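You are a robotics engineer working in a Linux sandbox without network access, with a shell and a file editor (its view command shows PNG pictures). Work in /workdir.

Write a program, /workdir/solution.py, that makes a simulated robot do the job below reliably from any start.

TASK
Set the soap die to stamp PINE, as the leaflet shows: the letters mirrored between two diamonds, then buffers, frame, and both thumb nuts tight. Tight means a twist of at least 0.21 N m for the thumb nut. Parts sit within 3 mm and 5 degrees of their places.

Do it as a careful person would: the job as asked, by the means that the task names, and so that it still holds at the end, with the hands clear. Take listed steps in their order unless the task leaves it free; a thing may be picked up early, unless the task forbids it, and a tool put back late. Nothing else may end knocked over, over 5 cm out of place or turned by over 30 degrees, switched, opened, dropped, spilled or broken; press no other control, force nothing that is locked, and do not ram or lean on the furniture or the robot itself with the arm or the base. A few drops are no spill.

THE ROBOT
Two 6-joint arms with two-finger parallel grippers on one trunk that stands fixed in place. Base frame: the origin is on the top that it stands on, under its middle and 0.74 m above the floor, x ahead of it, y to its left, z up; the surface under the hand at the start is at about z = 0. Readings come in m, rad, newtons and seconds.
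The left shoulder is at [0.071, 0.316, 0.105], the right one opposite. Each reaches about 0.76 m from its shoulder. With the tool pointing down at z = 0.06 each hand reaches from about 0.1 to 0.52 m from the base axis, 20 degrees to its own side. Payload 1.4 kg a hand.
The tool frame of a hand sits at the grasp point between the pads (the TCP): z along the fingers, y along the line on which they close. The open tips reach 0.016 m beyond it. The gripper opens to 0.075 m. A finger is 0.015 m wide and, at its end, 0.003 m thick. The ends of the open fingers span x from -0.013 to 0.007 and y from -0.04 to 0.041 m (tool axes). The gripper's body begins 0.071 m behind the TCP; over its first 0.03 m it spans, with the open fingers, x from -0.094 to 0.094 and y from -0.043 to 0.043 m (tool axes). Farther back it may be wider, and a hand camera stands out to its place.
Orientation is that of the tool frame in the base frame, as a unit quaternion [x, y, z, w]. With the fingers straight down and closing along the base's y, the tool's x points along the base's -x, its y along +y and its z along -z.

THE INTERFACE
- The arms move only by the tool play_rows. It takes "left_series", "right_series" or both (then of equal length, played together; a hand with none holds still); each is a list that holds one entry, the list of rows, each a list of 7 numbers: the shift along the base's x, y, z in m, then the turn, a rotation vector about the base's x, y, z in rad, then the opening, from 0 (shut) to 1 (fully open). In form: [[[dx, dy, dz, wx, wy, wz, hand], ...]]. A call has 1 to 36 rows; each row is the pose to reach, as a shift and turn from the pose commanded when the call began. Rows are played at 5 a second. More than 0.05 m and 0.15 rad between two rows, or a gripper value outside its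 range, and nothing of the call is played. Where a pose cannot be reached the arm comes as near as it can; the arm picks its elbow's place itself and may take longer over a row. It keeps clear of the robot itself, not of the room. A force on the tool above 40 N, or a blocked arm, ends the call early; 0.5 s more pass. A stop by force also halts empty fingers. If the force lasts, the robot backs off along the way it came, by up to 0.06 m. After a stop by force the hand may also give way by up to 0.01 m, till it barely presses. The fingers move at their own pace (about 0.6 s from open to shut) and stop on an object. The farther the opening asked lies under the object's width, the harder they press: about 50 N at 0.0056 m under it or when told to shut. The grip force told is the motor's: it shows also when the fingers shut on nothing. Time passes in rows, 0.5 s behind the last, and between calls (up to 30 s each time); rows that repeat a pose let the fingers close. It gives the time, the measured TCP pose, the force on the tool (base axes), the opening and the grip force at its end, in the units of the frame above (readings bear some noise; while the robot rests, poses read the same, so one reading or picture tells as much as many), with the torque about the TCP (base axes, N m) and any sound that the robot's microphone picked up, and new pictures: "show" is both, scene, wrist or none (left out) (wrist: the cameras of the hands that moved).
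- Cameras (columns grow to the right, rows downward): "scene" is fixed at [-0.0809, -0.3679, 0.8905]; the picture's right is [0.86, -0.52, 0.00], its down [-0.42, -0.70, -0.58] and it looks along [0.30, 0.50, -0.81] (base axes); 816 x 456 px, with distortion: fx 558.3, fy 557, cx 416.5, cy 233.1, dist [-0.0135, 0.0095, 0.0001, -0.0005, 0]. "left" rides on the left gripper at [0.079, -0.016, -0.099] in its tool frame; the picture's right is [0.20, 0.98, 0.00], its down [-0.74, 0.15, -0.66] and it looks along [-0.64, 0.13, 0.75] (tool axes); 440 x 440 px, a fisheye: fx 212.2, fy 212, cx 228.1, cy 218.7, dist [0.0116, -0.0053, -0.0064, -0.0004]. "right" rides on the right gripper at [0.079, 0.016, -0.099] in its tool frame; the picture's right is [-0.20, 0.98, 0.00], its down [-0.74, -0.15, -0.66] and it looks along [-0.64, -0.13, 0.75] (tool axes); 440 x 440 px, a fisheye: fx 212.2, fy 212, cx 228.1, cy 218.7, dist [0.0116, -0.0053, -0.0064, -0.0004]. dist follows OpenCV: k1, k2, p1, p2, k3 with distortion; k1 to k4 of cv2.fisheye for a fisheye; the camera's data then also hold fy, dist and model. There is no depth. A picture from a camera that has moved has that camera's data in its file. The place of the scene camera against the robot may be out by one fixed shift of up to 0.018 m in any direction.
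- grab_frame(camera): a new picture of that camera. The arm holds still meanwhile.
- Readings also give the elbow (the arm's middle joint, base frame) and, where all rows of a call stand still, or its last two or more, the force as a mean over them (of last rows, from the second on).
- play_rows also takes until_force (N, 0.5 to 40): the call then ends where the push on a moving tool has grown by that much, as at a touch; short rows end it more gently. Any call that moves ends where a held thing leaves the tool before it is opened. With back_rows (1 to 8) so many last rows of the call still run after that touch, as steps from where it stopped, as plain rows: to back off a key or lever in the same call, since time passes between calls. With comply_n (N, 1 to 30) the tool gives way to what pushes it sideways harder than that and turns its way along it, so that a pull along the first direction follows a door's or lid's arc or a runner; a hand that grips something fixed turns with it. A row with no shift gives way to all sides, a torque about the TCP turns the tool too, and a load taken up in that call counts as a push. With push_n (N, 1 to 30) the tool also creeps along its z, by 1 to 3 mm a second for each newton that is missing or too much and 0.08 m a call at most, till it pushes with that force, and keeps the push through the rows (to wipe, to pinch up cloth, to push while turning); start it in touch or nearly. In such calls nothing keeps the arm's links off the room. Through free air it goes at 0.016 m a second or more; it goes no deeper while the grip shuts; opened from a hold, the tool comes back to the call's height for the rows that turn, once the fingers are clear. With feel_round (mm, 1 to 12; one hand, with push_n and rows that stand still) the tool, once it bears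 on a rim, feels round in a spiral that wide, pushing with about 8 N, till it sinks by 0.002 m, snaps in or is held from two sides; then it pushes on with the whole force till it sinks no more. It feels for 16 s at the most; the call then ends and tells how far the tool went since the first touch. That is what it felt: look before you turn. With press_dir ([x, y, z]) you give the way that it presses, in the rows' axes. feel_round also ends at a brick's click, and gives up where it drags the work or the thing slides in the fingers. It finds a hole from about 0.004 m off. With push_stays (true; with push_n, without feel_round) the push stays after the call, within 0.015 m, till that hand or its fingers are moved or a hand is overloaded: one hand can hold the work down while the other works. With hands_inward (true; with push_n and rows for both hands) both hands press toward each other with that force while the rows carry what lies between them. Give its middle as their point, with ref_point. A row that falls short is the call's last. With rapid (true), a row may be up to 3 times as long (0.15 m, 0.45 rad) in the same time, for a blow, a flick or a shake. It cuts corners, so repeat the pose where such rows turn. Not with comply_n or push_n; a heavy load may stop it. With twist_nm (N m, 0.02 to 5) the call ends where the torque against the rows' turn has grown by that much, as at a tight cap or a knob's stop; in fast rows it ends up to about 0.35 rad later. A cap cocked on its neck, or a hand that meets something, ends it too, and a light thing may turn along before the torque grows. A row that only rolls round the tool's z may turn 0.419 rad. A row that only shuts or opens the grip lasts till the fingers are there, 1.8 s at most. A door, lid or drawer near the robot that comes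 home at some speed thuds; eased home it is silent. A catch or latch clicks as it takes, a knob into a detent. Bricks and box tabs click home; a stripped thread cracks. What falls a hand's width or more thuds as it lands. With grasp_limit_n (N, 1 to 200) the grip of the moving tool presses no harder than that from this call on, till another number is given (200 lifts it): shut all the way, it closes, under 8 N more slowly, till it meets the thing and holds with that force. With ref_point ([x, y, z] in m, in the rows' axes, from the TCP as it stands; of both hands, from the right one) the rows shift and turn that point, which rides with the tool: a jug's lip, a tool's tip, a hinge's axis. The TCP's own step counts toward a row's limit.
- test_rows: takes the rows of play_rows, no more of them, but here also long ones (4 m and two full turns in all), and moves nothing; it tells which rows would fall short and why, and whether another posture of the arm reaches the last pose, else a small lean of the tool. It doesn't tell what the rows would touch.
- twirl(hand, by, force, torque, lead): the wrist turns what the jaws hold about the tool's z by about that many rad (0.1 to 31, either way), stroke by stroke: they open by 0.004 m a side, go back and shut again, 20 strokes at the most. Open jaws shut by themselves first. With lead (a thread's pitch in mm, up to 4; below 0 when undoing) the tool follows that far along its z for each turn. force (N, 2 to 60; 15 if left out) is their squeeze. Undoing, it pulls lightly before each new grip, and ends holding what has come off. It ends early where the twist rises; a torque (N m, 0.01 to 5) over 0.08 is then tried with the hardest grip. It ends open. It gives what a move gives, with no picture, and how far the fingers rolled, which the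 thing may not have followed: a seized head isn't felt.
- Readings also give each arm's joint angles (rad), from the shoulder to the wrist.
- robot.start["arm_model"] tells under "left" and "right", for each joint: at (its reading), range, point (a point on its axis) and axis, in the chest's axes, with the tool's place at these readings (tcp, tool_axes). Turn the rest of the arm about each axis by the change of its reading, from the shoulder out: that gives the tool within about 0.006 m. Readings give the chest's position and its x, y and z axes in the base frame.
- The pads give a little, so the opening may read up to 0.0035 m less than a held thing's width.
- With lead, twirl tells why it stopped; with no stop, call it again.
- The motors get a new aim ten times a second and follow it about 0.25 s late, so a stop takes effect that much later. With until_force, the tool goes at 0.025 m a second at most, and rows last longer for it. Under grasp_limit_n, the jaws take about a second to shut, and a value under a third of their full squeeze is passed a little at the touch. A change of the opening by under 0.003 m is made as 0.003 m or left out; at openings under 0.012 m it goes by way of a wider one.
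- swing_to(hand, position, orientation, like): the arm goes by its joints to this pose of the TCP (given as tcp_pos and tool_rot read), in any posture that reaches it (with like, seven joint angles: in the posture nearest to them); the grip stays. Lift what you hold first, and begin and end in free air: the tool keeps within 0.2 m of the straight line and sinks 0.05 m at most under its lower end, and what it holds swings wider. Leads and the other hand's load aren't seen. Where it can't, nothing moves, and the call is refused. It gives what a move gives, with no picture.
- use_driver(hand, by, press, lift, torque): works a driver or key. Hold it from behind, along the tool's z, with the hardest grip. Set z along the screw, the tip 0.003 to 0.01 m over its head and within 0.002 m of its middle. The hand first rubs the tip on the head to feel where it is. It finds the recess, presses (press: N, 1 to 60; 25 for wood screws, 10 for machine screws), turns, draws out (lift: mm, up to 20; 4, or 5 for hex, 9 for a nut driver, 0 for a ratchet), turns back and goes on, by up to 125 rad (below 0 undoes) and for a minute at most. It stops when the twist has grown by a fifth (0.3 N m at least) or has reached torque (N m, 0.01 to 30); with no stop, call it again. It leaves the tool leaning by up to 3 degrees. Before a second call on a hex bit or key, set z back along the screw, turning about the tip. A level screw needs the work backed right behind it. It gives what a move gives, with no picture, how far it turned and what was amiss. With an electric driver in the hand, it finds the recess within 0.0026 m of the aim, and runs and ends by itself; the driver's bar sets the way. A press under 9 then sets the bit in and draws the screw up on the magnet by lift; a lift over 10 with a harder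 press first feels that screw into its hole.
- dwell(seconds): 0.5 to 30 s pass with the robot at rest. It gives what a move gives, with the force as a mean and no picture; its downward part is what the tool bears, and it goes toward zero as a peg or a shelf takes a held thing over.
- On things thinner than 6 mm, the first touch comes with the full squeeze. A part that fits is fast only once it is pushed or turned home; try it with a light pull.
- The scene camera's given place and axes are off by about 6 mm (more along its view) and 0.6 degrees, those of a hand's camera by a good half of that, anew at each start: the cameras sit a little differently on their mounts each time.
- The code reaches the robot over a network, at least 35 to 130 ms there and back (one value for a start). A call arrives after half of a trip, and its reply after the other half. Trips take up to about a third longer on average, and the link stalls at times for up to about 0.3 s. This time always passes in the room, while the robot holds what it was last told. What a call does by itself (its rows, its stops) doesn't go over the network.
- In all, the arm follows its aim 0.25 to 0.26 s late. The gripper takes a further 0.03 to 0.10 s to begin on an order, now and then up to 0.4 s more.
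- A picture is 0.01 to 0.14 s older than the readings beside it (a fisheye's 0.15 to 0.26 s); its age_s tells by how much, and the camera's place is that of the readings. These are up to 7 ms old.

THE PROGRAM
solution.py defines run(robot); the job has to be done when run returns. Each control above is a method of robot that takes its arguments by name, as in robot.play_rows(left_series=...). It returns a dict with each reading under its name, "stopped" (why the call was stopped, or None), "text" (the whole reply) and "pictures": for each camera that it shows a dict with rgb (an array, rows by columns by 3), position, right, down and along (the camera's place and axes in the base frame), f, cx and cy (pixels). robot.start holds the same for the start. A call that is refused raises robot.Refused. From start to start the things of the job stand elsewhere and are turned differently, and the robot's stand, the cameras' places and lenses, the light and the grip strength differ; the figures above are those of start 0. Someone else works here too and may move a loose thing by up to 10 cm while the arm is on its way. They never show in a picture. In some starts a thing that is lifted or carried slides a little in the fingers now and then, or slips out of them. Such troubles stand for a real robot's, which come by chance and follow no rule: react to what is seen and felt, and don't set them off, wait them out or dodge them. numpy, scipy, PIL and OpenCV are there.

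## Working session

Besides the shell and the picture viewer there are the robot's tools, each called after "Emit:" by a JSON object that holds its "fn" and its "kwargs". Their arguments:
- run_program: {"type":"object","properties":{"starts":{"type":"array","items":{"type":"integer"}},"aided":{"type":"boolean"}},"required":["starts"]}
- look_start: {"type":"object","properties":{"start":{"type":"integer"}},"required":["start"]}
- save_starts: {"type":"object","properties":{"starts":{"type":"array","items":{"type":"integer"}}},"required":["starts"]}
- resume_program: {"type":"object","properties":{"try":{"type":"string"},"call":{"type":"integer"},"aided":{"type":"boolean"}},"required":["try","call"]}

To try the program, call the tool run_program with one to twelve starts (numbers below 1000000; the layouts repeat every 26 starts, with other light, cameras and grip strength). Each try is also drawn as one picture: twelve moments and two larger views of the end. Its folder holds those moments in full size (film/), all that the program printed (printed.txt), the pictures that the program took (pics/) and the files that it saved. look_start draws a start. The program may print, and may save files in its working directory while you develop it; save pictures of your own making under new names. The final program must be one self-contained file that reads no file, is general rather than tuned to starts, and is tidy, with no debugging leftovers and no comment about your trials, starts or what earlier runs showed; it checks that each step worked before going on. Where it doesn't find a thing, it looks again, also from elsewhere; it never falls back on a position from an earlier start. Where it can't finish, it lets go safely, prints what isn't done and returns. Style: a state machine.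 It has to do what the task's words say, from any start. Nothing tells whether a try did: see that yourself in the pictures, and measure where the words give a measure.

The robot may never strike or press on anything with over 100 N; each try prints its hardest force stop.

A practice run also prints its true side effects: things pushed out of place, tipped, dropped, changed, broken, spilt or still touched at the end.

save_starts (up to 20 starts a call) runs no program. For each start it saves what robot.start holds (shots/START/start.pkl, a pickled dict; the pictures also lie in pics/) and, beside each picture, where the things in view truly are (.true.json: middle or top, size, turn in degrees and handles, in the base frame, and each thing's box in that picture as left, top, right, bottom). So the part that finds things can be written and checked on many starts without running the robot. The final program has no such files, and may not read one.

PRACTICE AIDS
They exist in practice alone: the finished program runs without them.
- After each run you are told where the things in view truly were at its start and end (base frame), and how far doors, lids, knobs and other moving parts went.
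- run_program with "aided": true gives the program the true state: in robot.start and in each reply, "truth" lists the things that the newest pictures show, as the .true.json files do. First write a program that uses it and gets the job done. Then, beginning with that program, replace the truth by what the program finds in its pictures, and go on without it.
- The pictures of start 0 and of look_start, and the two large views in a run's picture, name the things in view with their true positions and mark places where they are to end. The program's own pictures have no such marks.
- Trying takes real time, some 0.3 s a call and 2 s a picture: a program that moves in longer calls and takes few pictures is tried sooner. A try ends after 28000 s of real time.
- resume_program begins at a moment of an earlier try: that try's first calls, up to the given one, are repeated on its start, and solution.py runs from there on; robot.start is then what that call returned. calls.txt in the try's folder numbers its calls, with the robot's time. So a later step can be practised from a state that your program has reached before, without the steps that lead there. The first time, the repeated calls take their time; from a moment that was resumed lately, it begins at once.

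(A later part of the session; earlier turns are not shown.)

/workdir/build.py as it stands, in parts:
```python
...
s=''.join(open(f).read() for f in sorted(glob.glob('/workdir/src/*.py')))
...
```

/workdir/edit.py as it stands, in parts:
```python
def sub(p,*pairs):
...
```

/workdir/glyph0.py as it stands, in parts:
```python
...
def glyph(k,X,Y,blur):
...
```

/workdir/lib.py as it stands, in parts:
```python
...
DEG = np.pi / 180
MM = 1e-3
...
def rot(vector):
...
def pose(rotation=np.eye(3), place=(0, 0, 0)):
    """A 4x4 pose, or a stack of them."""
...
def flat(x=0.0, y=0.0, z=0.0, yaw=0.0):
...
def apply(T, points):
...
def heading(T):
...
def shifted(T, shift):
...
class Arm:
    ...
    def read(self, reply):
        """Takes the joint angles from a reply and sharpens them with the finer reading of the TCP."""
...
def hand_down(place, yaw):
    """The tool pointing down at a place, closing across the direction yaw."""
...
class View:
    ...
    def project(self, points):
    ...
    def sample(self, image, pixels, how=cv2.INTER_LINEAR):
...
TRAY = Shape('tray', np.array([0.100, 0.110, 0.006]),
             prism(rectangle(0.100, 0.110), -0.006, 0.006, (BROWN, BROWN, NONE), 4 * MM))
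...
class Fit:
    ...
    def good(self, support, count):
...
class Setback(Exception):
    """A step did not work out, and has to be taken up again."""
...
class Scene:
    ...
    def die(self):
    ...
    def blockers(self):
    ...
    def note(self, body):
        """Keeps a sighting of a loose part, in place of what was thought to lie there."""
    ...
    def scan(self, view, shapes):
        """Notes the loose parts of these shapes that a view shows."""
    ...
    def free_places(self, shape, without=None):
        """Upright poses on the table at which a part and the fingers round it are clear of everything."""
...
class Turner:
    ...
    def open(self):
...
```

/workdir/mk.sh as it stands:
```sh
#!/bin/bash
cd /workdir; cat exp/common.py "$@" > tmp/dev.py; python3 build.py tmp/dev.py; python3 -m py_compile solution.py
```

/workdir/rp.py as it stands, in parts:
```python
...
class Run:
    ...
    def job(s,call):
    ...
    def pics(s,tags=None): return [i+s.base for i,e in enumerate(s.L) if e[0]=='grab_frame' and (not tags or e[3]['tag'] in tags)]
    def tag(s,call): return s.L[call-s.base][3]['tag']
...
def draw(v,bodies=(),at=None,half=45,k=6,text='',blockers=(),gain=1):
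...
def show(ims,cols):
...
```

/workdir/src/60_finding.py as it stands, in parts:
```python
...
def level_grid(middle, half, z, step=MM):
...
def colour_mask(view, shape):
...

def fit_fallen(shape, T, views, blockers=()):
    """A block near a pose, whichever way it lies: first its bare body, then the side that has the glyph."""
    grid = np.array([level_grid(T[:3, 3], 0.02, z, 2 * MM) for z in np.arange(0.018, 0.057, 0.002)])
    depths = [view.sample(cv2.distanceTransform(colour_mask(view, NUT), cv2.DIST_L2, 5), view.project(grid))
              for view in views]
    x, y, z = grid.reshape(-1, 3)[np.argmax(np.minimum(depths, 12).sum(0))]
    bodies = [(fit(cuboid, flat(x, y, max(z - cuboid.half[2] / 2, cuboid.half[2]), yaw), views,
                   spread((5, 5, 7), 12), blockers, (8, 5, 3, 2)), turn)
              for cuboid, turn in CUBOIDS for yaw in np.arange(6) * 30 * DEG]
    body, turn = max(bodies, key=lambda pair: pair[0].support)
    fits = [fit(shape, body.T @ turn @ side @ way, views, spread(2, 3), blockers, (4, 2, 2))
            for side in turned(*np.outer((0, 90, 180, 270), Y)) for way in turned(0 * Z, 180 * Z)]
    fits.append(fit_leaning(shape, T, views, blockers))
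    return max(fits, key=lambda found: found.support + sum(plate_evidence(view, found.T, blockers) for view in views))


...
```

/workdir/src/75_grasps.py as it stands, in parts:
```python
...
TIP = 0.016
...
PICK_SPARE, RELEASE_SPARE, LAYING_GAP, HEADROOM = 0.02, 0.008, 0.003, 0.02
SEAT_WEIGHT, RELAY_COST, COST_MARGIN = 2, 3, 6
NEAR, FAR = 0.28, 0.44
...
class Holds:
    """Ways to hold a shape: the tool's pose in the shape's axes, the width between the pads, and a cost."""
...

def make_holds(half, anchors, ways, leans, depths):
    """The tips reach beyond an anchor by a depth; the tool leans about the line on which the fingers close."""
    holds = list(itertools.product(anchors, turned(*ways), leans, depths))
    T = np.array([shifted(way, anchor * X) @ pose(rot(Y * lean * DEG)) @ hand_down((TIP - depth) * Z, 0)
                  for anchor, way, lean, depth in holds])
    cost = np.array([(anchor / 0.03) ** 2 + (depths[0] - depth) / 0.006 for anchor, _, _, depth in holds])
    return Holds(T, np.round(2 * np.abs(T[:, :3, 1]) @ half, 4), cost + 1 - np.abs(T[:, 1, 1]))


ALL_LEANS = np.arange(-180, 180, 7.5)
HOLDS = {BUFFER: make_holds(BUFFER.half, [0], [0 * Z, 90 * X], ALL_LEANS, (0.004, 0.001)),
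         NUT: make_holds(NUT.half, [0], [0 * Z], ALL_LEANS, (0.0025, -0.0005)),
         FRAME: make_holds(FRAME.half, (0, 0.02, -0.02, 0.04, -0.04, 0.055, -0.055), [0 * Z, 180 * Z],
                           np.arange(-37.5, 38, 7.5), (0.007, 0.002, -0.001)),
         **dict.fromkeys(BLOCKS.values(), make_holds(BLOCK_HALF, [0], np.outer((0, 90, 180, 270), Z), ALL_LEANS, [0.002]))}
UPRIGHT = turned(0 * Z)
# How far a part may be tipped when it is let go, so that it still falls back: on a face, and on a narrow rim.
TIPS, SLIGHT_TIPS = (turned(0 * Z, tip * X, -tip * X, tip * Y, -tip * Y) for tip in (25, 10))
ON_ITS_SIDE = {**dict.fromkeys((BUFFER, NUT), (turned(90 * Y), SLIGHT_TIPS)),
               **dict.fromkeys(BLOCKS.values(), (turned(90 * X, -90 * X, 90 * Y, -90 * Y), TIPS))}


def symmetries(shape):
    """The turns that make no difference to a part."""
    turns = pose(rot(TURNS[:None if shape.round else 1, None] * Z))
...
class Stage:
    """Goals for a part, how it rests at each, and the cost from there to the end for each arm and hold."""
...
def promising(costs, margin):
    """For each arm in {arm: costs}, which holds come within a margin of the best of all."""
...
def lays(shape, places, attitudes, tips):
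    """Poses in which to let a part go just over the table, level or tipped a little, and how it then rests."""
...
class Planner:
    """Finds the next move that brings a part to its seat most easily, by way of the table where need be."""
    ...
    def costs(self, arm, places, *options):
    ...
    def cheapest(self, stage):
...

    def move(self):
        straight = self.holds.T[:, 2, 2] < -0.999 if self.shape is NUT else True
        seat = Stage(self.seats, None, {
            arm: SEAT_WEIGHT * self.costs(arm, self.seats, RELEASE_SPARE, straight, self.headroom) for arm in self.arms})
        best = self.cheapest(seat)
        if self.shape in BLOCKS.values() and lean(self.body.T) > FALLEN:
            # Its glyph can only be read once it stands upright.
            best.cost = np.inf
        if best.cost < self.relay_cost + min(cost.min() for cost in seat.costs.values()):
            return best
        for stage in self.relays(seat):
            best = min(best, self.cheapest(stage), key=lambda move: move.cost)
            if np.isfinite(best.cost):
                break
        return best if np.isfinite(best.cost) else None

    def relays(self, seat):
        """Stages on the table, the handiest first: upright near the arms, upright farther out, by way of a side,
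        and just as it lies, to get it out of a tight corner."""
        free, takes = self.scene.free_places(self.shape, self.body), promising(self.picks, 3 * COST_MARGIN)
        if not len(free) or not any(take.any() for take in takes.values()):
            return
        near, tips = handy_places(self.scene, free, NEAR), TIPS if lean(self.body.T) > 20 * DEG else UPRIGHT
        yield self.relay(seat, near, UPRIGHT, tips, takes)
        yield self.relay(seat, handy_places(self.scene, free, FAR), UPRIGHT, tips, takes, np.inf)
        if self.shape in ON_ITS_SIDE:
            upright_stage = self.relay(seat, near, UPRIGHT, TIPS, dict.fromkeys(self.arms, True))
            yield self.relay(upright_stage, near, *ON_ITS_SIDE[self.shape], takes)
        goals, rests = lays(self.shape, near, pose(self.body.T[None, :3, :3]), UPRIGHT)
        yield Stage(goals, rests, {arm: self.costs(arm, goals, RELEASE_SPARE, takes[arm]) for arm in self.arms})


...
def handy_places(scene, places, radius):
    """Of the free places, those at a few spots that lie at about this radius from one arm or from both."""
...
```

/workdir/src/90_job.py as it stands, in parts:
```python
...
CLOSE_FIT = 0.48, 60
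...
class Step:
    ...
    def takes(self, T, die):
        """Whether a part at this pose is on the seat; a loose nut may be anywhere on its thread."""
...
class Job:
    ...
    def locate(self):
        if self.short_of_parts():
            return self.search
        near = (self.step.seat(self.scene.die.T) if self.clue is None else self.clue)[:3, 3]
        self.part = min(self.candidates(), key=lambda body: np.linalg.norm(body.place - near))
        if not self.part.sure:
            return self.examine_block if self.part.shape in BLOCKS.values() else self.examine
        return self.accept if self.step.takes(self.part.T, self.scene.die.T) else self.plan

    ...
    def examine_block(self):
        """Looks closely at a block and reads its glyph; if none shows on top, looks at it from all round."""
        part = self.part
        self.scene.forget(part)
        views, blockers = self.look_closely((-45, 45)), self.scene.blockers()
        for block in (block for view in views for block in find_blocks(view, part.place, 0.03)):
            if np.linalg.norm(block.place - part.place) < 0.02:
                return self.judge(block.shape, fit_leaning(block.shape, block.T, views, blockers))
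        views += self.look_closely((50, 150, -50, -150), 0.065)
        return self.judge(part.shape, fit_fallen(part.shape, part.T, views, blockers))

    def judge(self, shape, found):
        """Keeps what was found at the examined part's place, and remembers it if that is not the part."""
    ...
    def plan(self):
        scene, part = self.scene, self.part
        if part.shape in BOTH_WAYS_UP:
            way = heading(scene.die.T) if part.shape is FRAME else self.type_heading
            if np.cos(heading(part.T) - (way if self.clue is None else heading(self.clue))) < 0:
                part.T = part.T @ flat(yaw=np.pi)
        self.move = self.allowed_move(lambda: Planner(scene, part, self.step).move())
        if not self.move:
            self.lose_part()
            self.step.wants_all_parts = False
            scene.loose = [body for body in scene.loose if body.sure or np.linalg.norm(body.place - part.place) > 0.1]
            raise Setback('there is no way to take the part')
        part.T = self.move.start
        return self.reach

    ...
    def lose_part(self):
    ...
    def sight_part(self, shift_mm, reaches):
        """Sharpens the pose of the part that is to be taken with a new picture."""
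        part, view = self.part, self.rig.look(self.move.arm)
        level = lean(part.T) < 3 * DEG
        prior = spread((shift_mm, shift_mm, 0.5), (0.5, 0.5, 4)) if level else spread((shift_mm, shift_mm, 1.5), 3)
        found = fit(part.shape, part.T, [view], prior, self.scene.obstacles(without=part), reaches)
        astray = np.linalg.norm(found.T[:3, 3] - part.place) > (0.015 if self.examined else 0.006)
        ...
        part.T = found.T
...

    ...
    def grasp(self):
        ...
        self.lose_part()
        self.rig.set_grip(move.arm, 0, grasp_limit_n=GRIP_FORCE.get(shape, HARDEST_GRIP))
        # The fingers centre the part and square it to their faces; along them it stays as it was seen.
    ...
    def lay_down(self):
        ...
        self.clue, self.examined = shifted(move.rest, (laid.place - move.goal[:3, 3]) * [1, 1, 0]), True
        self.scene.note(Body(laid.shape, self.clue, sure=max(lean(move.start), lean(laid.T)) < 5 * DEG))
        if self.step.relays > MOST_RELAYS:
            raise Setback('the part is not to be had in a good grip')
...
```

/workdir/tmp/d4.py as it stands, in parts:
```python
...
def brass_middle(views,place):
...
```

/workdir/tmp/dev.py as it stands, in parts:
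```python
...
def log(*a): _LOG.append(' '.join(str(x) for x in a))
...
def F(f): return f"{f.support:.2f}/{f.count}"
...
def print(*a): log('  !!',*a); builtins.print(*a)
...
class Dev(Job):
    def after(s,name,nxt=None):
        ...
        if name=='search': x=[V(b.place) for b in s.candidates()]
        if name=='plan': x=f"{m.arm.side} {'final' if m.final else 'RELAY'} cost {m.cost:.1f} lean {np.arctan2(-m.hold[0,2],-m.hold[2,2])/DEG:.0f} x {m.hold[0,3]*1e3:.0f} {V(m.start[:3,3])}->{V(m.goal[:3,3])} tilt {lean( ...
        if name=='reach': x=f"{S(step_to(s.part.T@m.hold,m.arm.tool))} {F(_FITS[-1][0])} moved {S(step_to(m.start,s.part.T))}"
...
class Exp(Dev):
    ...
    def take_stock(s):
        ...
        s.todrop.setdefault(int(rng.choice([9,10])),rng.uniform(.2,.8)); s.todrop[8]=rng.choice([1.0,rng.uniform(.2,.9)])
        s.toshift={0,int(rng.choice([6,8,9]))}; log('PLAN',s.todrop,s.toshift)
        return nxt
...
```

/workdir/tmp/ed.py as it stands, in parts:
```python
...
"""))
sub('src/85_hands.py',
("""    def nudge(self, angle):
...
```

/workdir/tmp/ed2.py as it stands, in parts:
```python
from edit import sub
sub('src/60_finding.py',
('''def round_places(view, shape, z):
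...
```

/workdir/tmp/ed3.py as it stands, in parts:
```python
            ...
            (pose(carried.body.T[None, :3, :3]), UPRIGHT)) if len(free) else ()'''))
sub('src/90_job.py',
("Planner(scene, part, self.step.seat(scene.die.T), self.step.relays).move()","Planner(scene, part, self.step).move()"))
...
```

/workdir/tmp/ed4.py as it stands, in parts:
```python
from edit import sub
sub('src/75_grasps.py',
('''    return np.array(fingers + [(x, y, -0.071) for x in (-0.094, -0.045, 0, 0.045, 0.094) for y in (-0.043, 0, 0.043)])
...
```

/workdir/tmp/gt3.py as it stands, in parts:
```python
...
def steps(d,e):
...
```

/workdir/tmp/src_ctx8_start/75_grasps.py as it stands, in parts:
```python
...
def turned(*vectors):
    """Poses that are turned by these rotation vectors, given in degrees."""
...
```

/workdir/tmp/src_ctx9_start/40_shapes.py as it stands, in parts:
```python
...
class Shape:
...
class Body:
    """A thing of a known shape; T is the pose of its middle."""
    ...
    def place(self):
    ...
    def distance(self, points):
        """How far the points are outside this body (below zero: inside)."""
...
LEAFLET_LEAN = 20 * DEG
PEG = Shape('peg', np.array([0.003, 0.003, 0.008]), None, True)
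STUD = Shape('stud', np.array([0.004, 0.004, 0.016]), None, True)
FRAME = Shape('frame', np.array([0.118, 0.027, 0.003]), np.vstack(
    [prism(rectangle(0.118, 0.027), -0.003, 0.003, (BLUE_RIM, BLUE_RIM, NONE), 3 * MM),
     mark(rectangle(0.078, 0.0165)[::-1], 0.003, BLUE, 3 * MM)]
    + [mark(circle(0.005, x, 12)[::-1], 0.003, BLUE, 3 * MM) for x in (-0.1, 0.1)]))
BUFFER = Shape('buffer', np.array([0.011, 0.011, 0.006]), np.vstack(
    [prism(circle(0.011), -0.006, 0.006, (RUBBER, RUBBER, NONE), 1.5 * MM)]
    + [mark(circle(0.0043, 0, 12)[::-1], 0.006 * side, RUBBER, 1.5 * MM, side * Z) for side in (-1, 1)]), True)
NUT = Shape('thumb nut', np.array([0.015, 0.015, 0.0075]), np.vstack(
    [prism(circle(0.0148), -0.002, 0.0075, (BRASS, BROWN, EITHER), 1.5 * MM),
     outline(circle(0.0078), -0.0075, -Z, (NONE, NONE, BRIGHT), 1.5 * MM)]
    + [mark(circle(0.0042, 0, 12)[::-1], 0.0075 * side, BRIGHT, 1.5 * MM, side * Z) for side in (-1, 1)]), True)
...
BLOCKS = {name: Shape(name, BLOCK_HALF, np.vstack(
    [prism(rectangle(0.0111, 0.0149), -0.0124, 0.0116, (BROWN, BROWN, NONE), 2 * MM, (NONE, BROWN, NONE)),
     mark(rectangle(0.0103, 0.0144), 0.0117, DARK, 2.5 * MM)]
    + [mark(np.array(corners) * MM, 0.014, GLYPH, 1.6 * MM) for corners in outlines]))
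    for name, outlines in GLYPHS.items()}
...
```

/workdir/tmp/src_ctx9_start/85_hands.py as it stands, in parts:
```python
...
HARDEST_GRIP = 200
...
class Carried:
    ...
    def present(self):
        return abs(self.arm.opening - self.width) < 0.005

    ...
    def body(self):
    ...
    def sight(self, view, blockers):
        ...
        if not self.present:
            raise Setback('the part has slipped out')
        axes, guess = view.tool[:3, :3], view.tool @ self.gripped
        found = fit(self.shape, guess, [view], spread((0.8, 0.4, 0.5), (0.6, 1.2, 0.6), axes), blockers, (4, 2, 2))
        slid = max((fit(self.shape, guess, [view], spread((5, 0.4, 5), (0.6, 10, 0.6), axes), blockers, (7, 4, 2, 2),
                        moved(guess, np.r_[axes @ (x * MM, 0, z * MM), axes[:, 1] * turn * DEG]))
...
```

```bash
cd /workdir && cat > tmp/ed5.py <<'E'
from edit import sub
sub('src/40_shapes.py',
('''PEG = Shape(''','''# Stands for a small part of which no more is known than its rough place.
LUMP = Shape('lump', np.full(3, 0.02), None, True)
PEG = Shape('''))
sub('src/60_finding.py',
('''def fit_fallen(shape, T, views, blockers=()):
    """A block near a pose, whichever way it lies: first its bare body, then the side that has the glyph."""
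    grid = np.array([level_grid(T[:3, 3], 0.02, z, 2 * MM) for z in np.arange(0.018, 0.057, 0.002)])
    depths = [view.sample(cv2.distanceTransform(colour_mask(view, NUT), cv2.DIST_L2, 5), view.project(grid))
              for view in views]
    x, y, z = grid.reshape(-1, 3)[np.argmax(np.minimum(depths, 12).sum(0))]
''','''def brass_middle(views, near, blockers):
    """The point near a place, outside the known things, at which views agree on brass; and in how many it is solid."""
    grid = np.array([level_grid(near, 0.02, z, 2 * MM) for z in np.arange(0.018, 0.057, 0.002)])
    depths = np.array([view.sample(cv2.distanceTransform(colour_mask(view, NUT), cv2.DIST_L2, 5), view.project(grid))
                       for view in views]).reshape(len(views), -1)
    points = grid.reshape(-1, 3)
    score = np.minimum(depths, 12).sum(0) * np.all([body.distance(points) > 4 * MM for body in blockers], 0)
    return points[score >= 0.85 * score.max()].mean(0), np.sum(depths[:, np.argmax(score)] > 4)


def fit_fallen(shape, T, brass, views, blockers):
    """A block near a pose, whichever way it lies: first its bare body, then the side that has the glyph."""
    x, y, z = brass
'''))
sub('src/75_grasps.py',
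('''def make_holds(half, anchors, ways, leans, depths):
    """The tips reach beyond an anchor by a depth; the tool leans about the line on which the fingers close."""
    holds = list(itertools.product(anchors, turned(*ways), leans, depths))
    T = np.array([shifted(way, anchor * X) @ pose(rot(Y * lean * DEG)) @ hand_down((TIP - depth) * Z, 0)
                  for anchor, way, lean, depth in holds])
    cost = np.array([(anchor / 0.03) ** 2 + (depths[0] - depth) / 0.006 for anchor, _, _, depth in holds])
    return Holds(T, np.round(2 * np.abs(T[:, :3, 1]) @ half, 4), cost + 1 - np.abs(T[:, 1, 1]))


ALL_LEANS = np.arange(-180, 180, 7.5)
HOLDS = {BUFFER: make_holds(BUFFER.half, [0], [0 * Z, 90 * X], ALL_LEANS, (0.004, 0.001)),
         NUT: make_holds(NUT.half, [0], [0 * Z], ALL_LEANS, (0.0025, -0.0005)),
         FRAME: make_holds(FRAME.half, (0, 0.02, -0.02, 0.04, -0.04, 0.055, -0.055), [0 * Z, 180 * Z],
                           np.arange(-37.5, 38, 7.5), (0.007, 0.002, -0.001)),
''','''def make_holds(half, anchors, ways, leans, depths):
    """The tips reach beyond an anchor by a depth; the tool leans about the line on which the fingers close."""
    holds = list(itertools.product(anchors, turned(*ways), leans, depths))
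    T = np.array([shifted(way, anchor * X) @ pose(rot(Y * lean * DEG)) @ hand_down((TIP - depth) * Z, 0)
                  for anchor, way, lean, depth in holds])
    cost = np.array([(anchor / 0.03) ** 2 + (depths[0] - depth) / 0.006 for anchor, _, _, depth in holds])
    return Holds(T, np.round(2 * np.abs(T[:, :3, 1]) @ half, 4), cost + 1 - np.abs(T[:, 1, 1]))


def frame_holds(rail_y=0.02175, rail_width=0.0105, rail_cost=30):
    """Across the whole frame, or, as a last choice, by one of its long rails."""
    across = make_holds(FRAME.half, (0, 0.02, -0.02, 0.04, -0.04, 0.055, -0.055), [0 * Z, 180 * Z],
                        np.arange(-37.5, 38, 7.5), (0.007, 0.002, -0.001))
    sides = np.repeat((0, -1, 1), len(across.T))
    return Holds(shifted(np.tile(across.T, (3, 1, 1)), np.outer(sides, rail_y * Y)),
                 np.where(sides, rail_width, across.width[0]), np.tile(across.cost, 3) + rail_cost * np.abs(sides))


ALL_LEANS = np.arange(-180, 180, 7.5)
HOLDS = {BUFFER: make_holds(BUFFER.half, [0], [0 * Z, 90 * X], ALL_LEANS, (0.004, 0.001)),
         NUT: make_holds(NUT.half, [0], [0 * Z], ALL_LEANS, (0.0025, -0.0005)),
         LUMP: make_holds(LUMP.half, (0, 0.004, -0.004), [0 * Z], (0, 15, -15, 30, -30), np.arange(14, -5, -2) * MM),
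         FRAME: frame_holds(),
'''),
('''    def move(self):
        straight''','''    def as_it_lies(self, places, wanted):
        """The stage at which the part is set on the table just as it lies, to get it out of a tight corner."""
        goals, rests = lays(self.shape, places, pose(self.body.T[None, :3, :3]), UPRIGHT)
        return Stage(goals, rests, {arm: self.costs(arm, goals, RELEASE_SPARE, wanted[arm]) for arm in self.arms})

    def fetch(self):
        """The move for a lump, round which the fingers also have to close without meeting anything else."""
        for arm in self.arms:
            self.picks[arm] += self.costs(arm, self.starts, -LUMP.half[0])
        places = handy_places(self.scene, self.scene.free_places(LUMP), NEAR)
        best = self.cheapest(self.as_it_lies(places, promising(self.picks, COST_MARGIN))) if len(places) else None
        return best if best and np.isfinite(best.cost) else None

    def move(self):
        if self.shape is LUMP:
            return self.fetch()
        straight'''),
('''        """Stages on the table, the handiest first: upright near the arms, upright farther out, by way of a side,
        and just as it lies, to get it out of a tight corner."""
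''','''        """Stages on the table, the handiest first: upright near the arms or farther out, on a side, as it lies."""
'''),
('''        goals, rests = lays(self.shape, near, pose(self.body.T[None, :3, :3]), UPRIGHT)
        yield Stage(goals, rests, {arm: self.costs(arm, goals, RELEASE_SPARE, takes[arm]) for arm in self.arms})
''','''        yield self.as_it_lies(near, takes)
'''))
sub('src/85_hands.py',
("        return abs(self.arm.opening - self.width) < 0.005","        return self.arm.opening > 0.008 if self.shape is LUMP else abs(self.arm.opening - self.width) < 0.005"),
('''            raise Setback('the part has slipped out')
''','''            raise Setback('the part has slipped out')
        if self.shape is LUMP:
            return
'''))
sub('src/90_job.py',
('''        return self.judge(part.shape, fit_fallen(part.shape, part.T, views, blockers))
''','''        brass, witnesses = brass_middle(views, part.place, blockers)
        found = fit_fallen(part.shape, part.T, brass, views, blockers)
        if not found.good(*CLOSE_FIT) and witnesses >= 3 and self.worth_fetching(brass):
            return self.fetch(brass - 4 * MM * Z)
        return self.judge(part.shape, found)

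    def worth_fetching(self, place):
        """A part is taken by feel if it lies in the way on the die, or once all else has failed."""
        return self.scene.die.distance(place) < 0.03 or not self.step.wants_all_parts

    def fetch(self, place):
        self.part = Body(LUMP, flat(*place))
        return self.plan
'''),
('''            self.lose_part()
            self.step.wants_all_parts = False
''','''            self.lose_part()
            if part.shape not in (FRAME, LUMP) and self.worth_fetching(part.place):
                return self.fetch(part.place)
            self.step.wants_all_parts = False
'''),
('''        level = lean(part.T) < 3 * DEG
''','''        if part.shape is LUMP:
            return view
        level = lean(part.T) < 3 * DEG
'''),
("GRIP_FORCE.get(shape, HARDEST_GRIP)","GRIP_FORCE.get(self.step.shape, HARDEST_GRIP)"),
('''        self.scene.note(Body(laid.shape, self.clue, sure=max(lean(move.start), lean(laid.T)) < 5 * DEG))
''','''        level = laid.shape is not LUMP and max(lean(move.start), lean(laid.T)) < 5 * DEG
        self.scene.note(Body(self.step.shape, self.clue, sure=level))
'''))
E
./py tmp/ed5.py; python3 build.py; sed -i 's/(\\S+) \\\[\\(\\\[/(\\S+) (?:True )?\\[\\(\\[/; s/02\[78\]/02[678]/' tmp/b2.py; head -12 tmp/b2.py > tmp/b3.py; sed -i '/^def middle/,$d' tmp/b3.py; cat >> tmp/b3.py <<'E'
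import time
def V(v): return str((np.asarray(v)*1e3).round().astype(int).tolist()).replace(' ','')
last=None
for name,call,g,c,tilt,f in cases:
    if (name,tuple(c))==last: continue
    last=(name,tuple(c))
    r=Run(name); r.j=r.job(call); r.arms={a.side:a for a in r.j.rig.arms}; sc=r.j.scene
    ps=[p for p in r.pics() if call-20<p<=call][-6:]
    if len(ps)<6 or r.tag(ps[0])!='examine_block': continue
    views=[r.view(p) for p in ps]
    sc.loose=[b for b in sc.loose if b.shape is not BLOCKS[g]]; bl=sc.blockers()
    near=c+[.005,-.006,0]; near[2]=.016
    b,w=brass_middle(views,near,bl); found=fit_fallen(BLOCKS[g],pose(rot(90*DEG*Y),near),b,views,bl)
    print(name,call,g,V(c),tilt,f,'| brass',V(b-c),w,'fit',V(found.T[:3,3]-c),round(lean(found.T)/DEG),F(found))
    if c[2]>.025:
        step=next(s for s in r.j.steps if not s.body); t=time.time(); m=Planner(sc,Body(LUMP,flat(*(b-.004*Z))),step).move()
        if m: T=m.start@m.hold; print('     ',m.arm.side,'cost %.1f'%m.cost,'tips',V(apply(T,TIP*Z)-c),'close dir',T[:3,1].round(2).tolist(),'tilt',round(180-lean(T)/DEG),V(m.goal[:3,3]),'%.1fs'%(time.time()-t))
        else: print('      none')
E
./py tmp/b3.py
```

```text
027_start52 225 diamond [384,419,16] 90 0.58/295 | brass [2,3,9] 5 fit [1,0,1] 95 0.58/295
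027_start52 266 diamond [160,-40,11] 90 0.60/520 | brass [0,-1,10] 6 fit [1,0,1] 88 0.61/520
027_start52 359 diamond [200,17,58] 44 0.63/440 | brass [-15,-25,-3] 1 fit [-17,-31,-6] 101 0.09/460
      left cost 0.0 tips [-15,-25,-21] close dir [0.87, 0.5, 0.0] tilt 0 [220,80,23] 17.6s
027_start52 397 diamond [176,9,11] 90 0.68/440 | brass [1,2,9] 6 fit [-1,0,1] 94 0.68/440
027_start55 259 E [213,-161,11] 90 0.70/632 | brass [-1,0,9] 6 fit [1,0,0] 91 0.70/632
027_start65 111 P [330,62,15] 90 0.61/667 | brass [4,-3,8] 5 fit [2,-2,0] 92 0.61/667
027_start66 166 N [405,-278,11] 90 0.60/724 | brass [1,1,9] 6 fit [2,1,0] 93 0.60/724
027_start74 138 I [442,-413,14] 180 0.81/420 | brass [0,0,8] 6 fit [0,-1,1] 178 0.81/420
027_start74 175 I [102,-143,11] 90 0.70/511 | brass [4,3,8] 5 fit [1,2,-1] 93 0.70/511
027_start74 222 I [158,122,11] 90 0.60/587 | brass [2,-1,8] 5 fit [2,0,1] 89 0.60/587
027_start74 354 E [230,-20,16] 90 0.60/563 | brass [1,3,9] 6 fit [1,1,3] 93 0.60/568
027_start76 225 diamond [262,36,15] 90 0.72/423 | brass [-2,0,8] 6 fit [-1,-1,1] 93 0.72/423
027_start76 263 diamond [159,41,15] 90 0.53/460 | brass [-2,1,9] 6 fit [-1,-1,1] 91 0.53/460
027_start76 370 diamond [229,81,11] 90 0.72/508 | brass [-2,-2,9] 5 fit [-1,-2,0] 91 0.72/508
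027_start76 416 diamond [322,-362,11] 90 0.72/468 | brass [-4,0,9] 6 fit [-1,0,0] 94 0.72/468
027_start77 259 diamond [173,-109,15] 90 0.70/489 | brass [-1,4,8] 5 fit [1,4,1] 90 0.70/489
027_start77 321 diamond [232,-551,11] 90 0.66/528 | brass [1,-1,8] 6 fit [-1,-1,1] 91 0.66/528
027_start77 411 diamond [268,-543,11] 90 0.72/524 | brass [-1,-2,9] 6 fit [-1,-1,2] 95 0.72/524
028_start52 167 N [320,201,31] 90 0.69/409 | brass [3,0,2] 5 fit [1,0,0] 90 0.69/409
      left cost 2.5 tips [3,0,-6] close dir [0.26, 0.97, 0.0] tilt 0 [220,80,23] 7.9s
028_start55 283 diamond [313,-317,33] 58 0.32/292 | brass [-7,-6,5] 4 fit [-2,-4,-2] 86 0.29/353
      right cost 1.8 tips [-7,-6,-7] close dir [0.97, 0.26, 0.0] tilt 0 [220,-120,23] 6.2s
028_start57 164 I [316,242,33] 42 0.23/386 | brass [-2,1,-2] 4 fit [0,3,-6] 86 0.22/452
      left cost 3.2 tips [-3,5,-8] close dir [0.97, 0.26, 0.0] tilt 0 [320,440,23] 5.2s
028_start65 139 I [347,258,34] 0 0.81/595 | brass [4,-9,-5] 3 fit [1,-2,-5] 12 0.35/474
      left cost 3.5 tips [4,-9,-9] close dir [0.0, 1.0, 0.0] tilt 0 [160,-40,23] 5.2s
028_start66 113 P [368,-179,35] 90 0.60/548 | brass [-2,-1,13] 5 fit [1,1,0] 91 0.60/548
      right cost 0.0 tips [-2,-1,-5] close dir [-0.5, 0.87, 0.0] tilt 0 [300,-180,23] 8.1s
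028_start74 300 diamond [319,-314,33] 33 0.18/338 | brass [-9,-5,1] 5 fit [-2,-2,-9] 13 0.16/347
      right cost 2.9 tips [-8,-8,-7] close dir [0.97, 0.26, 0.0] tilt 0 [320,-440,23] 4.9s
028_start77 169 N [320,-210,28] 90 0.12/572 | brass [0,1,3] 5 fit [0,2,-1] 85 0.53/362
      right cost 3.1 tips [0,1,-3] close dir [-0.5, 0.87, 0.0] tilt 0 [320,-480,23] 6.2s
```

```bash
cd /workdir && cat > tmp/ed6.py <<'E'
from edit import sub
sub('src/40_shapes.py',("np.full(3, 0.02), None, True)","np.full(3, 0.02), None)"))
sub('src/75_grasps.py',
("         LUMP: make_holds(LUMP.half, (0, 0.004, -0.004), [0 * Z], (0, 15, -15, 30, -30), np.arange(14, -5, -2) * MM),\n",
"         LUMP: make_holds(LUMP.half, (0, 0.004, -0.004), np.outer((0, 90, 180, 270), Z), (0, 15, -15, 30, -30),\n                          np.arange(14, -5, -2) * MM),\n"))
sub('src/90_job.py',("Body(LUMP, flat(*place))","Body(LUMP, flat(*place, heading(self.scene.die.T)))"))
E
./py tmp/ed6.py; python3 build.py; ./py tmp/b3.py | grep -A1 ^028 | cut -c1-130; cat > tmp/f1.py <<'E'
from rp import *
import time
def V(v): return str((np.asarray(v)*1e3).round().astype(int).tolist()).replace(' ','')
ims=[]
for name,call in (('028_start52',414),('028_start66',463),('028_start76',379)):
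    r=Run(name); r.j=r.job(call); r.arms={a.side:a for a in r.j.rig.arms}; sc=r.j.scene; v=r.view(call)
    sc.loose=[b for b in sc.loose if b.shape is not FRAME]; sc.scan(v,[FRAME]); b=next(b for b in sc.loose if b.shape is FRAME); step=r.j.steps[8]; step.relays=0
    ims.append(draw(v,[b],half=130,k=2))
    for k in range(3):
        t=time.time(); m=Planner(sc,b,step).move()
        print(name,m and f"{m.arm.side} {'final' if m.final else 'RELAY'} cost {m.cost:.1f} w {m.width} hold {V(m.hold[:3,3])} {V(m.start[:3,3])}->{V(m.goal[:3,3])} tilt {lean(m.start)/DEG:.0f}->{lean(m.goal)/DEG:.0f} tool tilt {180-lean(m.start@m.hold)/DEG:.0f} {180-lean(m.goal@m.hold)/DEG:.0f}",'%.1fs'%(time.time()-t))
        if not m or m.final: break
        b.T=m.rest; step.relays+=1
show(ims,3)
E
./py tmp/f1.py
```

```text
028_start52 167 N [320,201,31] 90 0.69/409 | brass [3,0,2] 5 fit [1,0,0] 90 0.69/409
      left cost 2.5 tips [3,0,-6] close dir [0.0, 1.0, 0.0] tilt 0 [220,80,23] 12.1s
028_start55 283 diamond [313,-317,33] 58 0.32/292 | brass [-7,-6,5] 4 fit [-2,-4,-2] 86 0.29/353
      right cost 4.0 tips [-7,-6,-9] close dir [1.0, -0.0, 0.0] tilt 0 [220,-120,23] 8.0s
028_start57 164 I [316,242,33] 42 0.23/386 | brass [-2,1,-2] 4 fit [0,3,-6] 86 0.22/452
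      left cost 5.0 tips [-2,1,-8] close dir [1.0, -0.0, 0.0] tilt 0 [320,440,23] 7.2s
028_start65 139 I [347,258,34] 0 0.81/595 | brass [4,-9,-5] 3 fit [1,-2,-5] 12 0.35/474
      left cost 3.5 tips [4,-9,-9] close dir [0.0, 1.0, 0.0] tilt 0 [160,-40,23] 9.1s
028_start66 113 P [368,-179,35] 90 0.60/548 | brass [-2,-1,13] 5 fit [1,1,0] 91 0.60/548
      right cost 0.0 tips [-2,-1,-5] close dir [0.0, 1.0, 0.0] tilt 0 [300,-180,23] 11.0s
028_start74 300 diamond [319,-314,33] 33 0.18/338 | brass [-9,-5,1] 5 fit [-2,-2,-9] 13 0.16/347
      right cost 4.8 tips [-9,-5,-7] close dir [1.0, -0.0, 0.0] tilt 0 [160,120,23] 5.9s
028_start77 169 N [320,-210,28] 90 0.12/572 | brass [0,1,3] 5 fit [0,2,-1] 85 0.53/362
      right cost 3.1 tips [0,1,-3] close dir [0.0, 1.0, 0.0] tilt 0 [320,-480,23] 9.3s
028_start52 left RELAY cost 37.8 w 0.0105 hold [-2,22,17] [245,157,3]->[220,160,6] tilt 0->0 tool tilt 8 8 2.1s
028_start52 left final cost 1.7 w 0.054 hold [0,0,14] [220,160,3]->[320,150,35] tilt 0->0 tool tilt 0 0 0.8s
028_start66 right RELAY cost 36.7 w 0.0105 hold [0,-22,14] [413,-70,3]->[300,-220,6] tilt 0->0 tool tilt 0 0 2.7s
028_start66 right final cost 1.9 w 0.054 hold [0,0,14] [300,-220,3]->[369,-126,35] tilt 0->0 tool tilt 0 0 0.7s
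028_start76 right RELAY cost 41.2 w 0.0105 hold [2,-22,14] [223,-137,21]->[160,80,6] tilt 38->0 tool tilt 39 8 8.3s
028_start76 left final cost 1.4 w 0.054 hold [0,0,14] [160,80,3]->[320,149,35] tilt 0->0 tool tilt 0 0 0.6s
```

```bash
cd /workdir && ls -l --time-style=full-iso runs/028_start*/log.txt runs/027_start*/log.txt | awk '{print $7,$9}'; tail -qn1 runs/028_start*/log.txt
```

```text
02:09:06.533870483 runs/027_start52/log.txt
02:29:35.972101495 runs/027_start55/log.txt
02:03:11.411350220 runs/027_start57/log.txt
03:00:19.869107022 runs/027_start65/log.txt
01:42:16.472452108 runs/027_start66/log.txt
02:08:15.988981389 runs/027_start74/log.txt
02:09:27.140914512 runs/027_start76/log.txt
02:13:52.599233843 runs/027_start77/log.txt
04:16:26.002461543 runs/028_start52/log.txt
04:20:17.618195217 runs/028_start55/log.txt
04:17:48.989268590 runs/028_start57/log.txt
04:30:47.645452748 runs/028_start65/log.txt
04:17:31.638999510 runs/028_start66/log.txt
04:23:30.919284777 runs/028_start74/log.txt
04:16:10.135456384 runs/028_start76/log.txt
04:17:30.145674132 runs/028_start77/log.txt
real 858 s, cpu 31 s pics 133
real 1091 s, cpu 34 s pics 212
real 983 s, cpu 32 s pics 205
real 1722 s, cpu 23 s pics 156
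real 966 s, cpu 29 s pics 143
real 1326 s, cpu 41 s pics 272
real 843 s, cpu 22 s pics 137
real 965 s, cpu 34 s pics 194
```

```bash
cd /workdir
python3 - <<'E'
s=open('/workdir/exp/e23.py').read()
s=s.replace("log('PLAN',s.todrop,s.toshift)","s.todrop.setdefault(int(np.random.default_rng(len(sc.views)+int(sc.marks[TRAY].place[1]**2*1e7)).integers(6)),1.0); log('PLAN',s.todrop,s.toshift)")
open('/workdir/exp/e23.py','w').write(s)
s=open('/workdir/exp/dev.py').read()
s=s.replace("""x=f"{m.arm.side} {'final'""","""x=f"{s.part.shape.name} w{m.width*1e3:.0f} {m.arm.side} {'final'""").replace("if name=='plan': x=","if name=='plan' and nxt=='reach': x=")
open('/workdir/exp/dev.py','w').write(s)
E
./mk.sh exp/dev.py exp/e23.py
```

```text
(no output)
```

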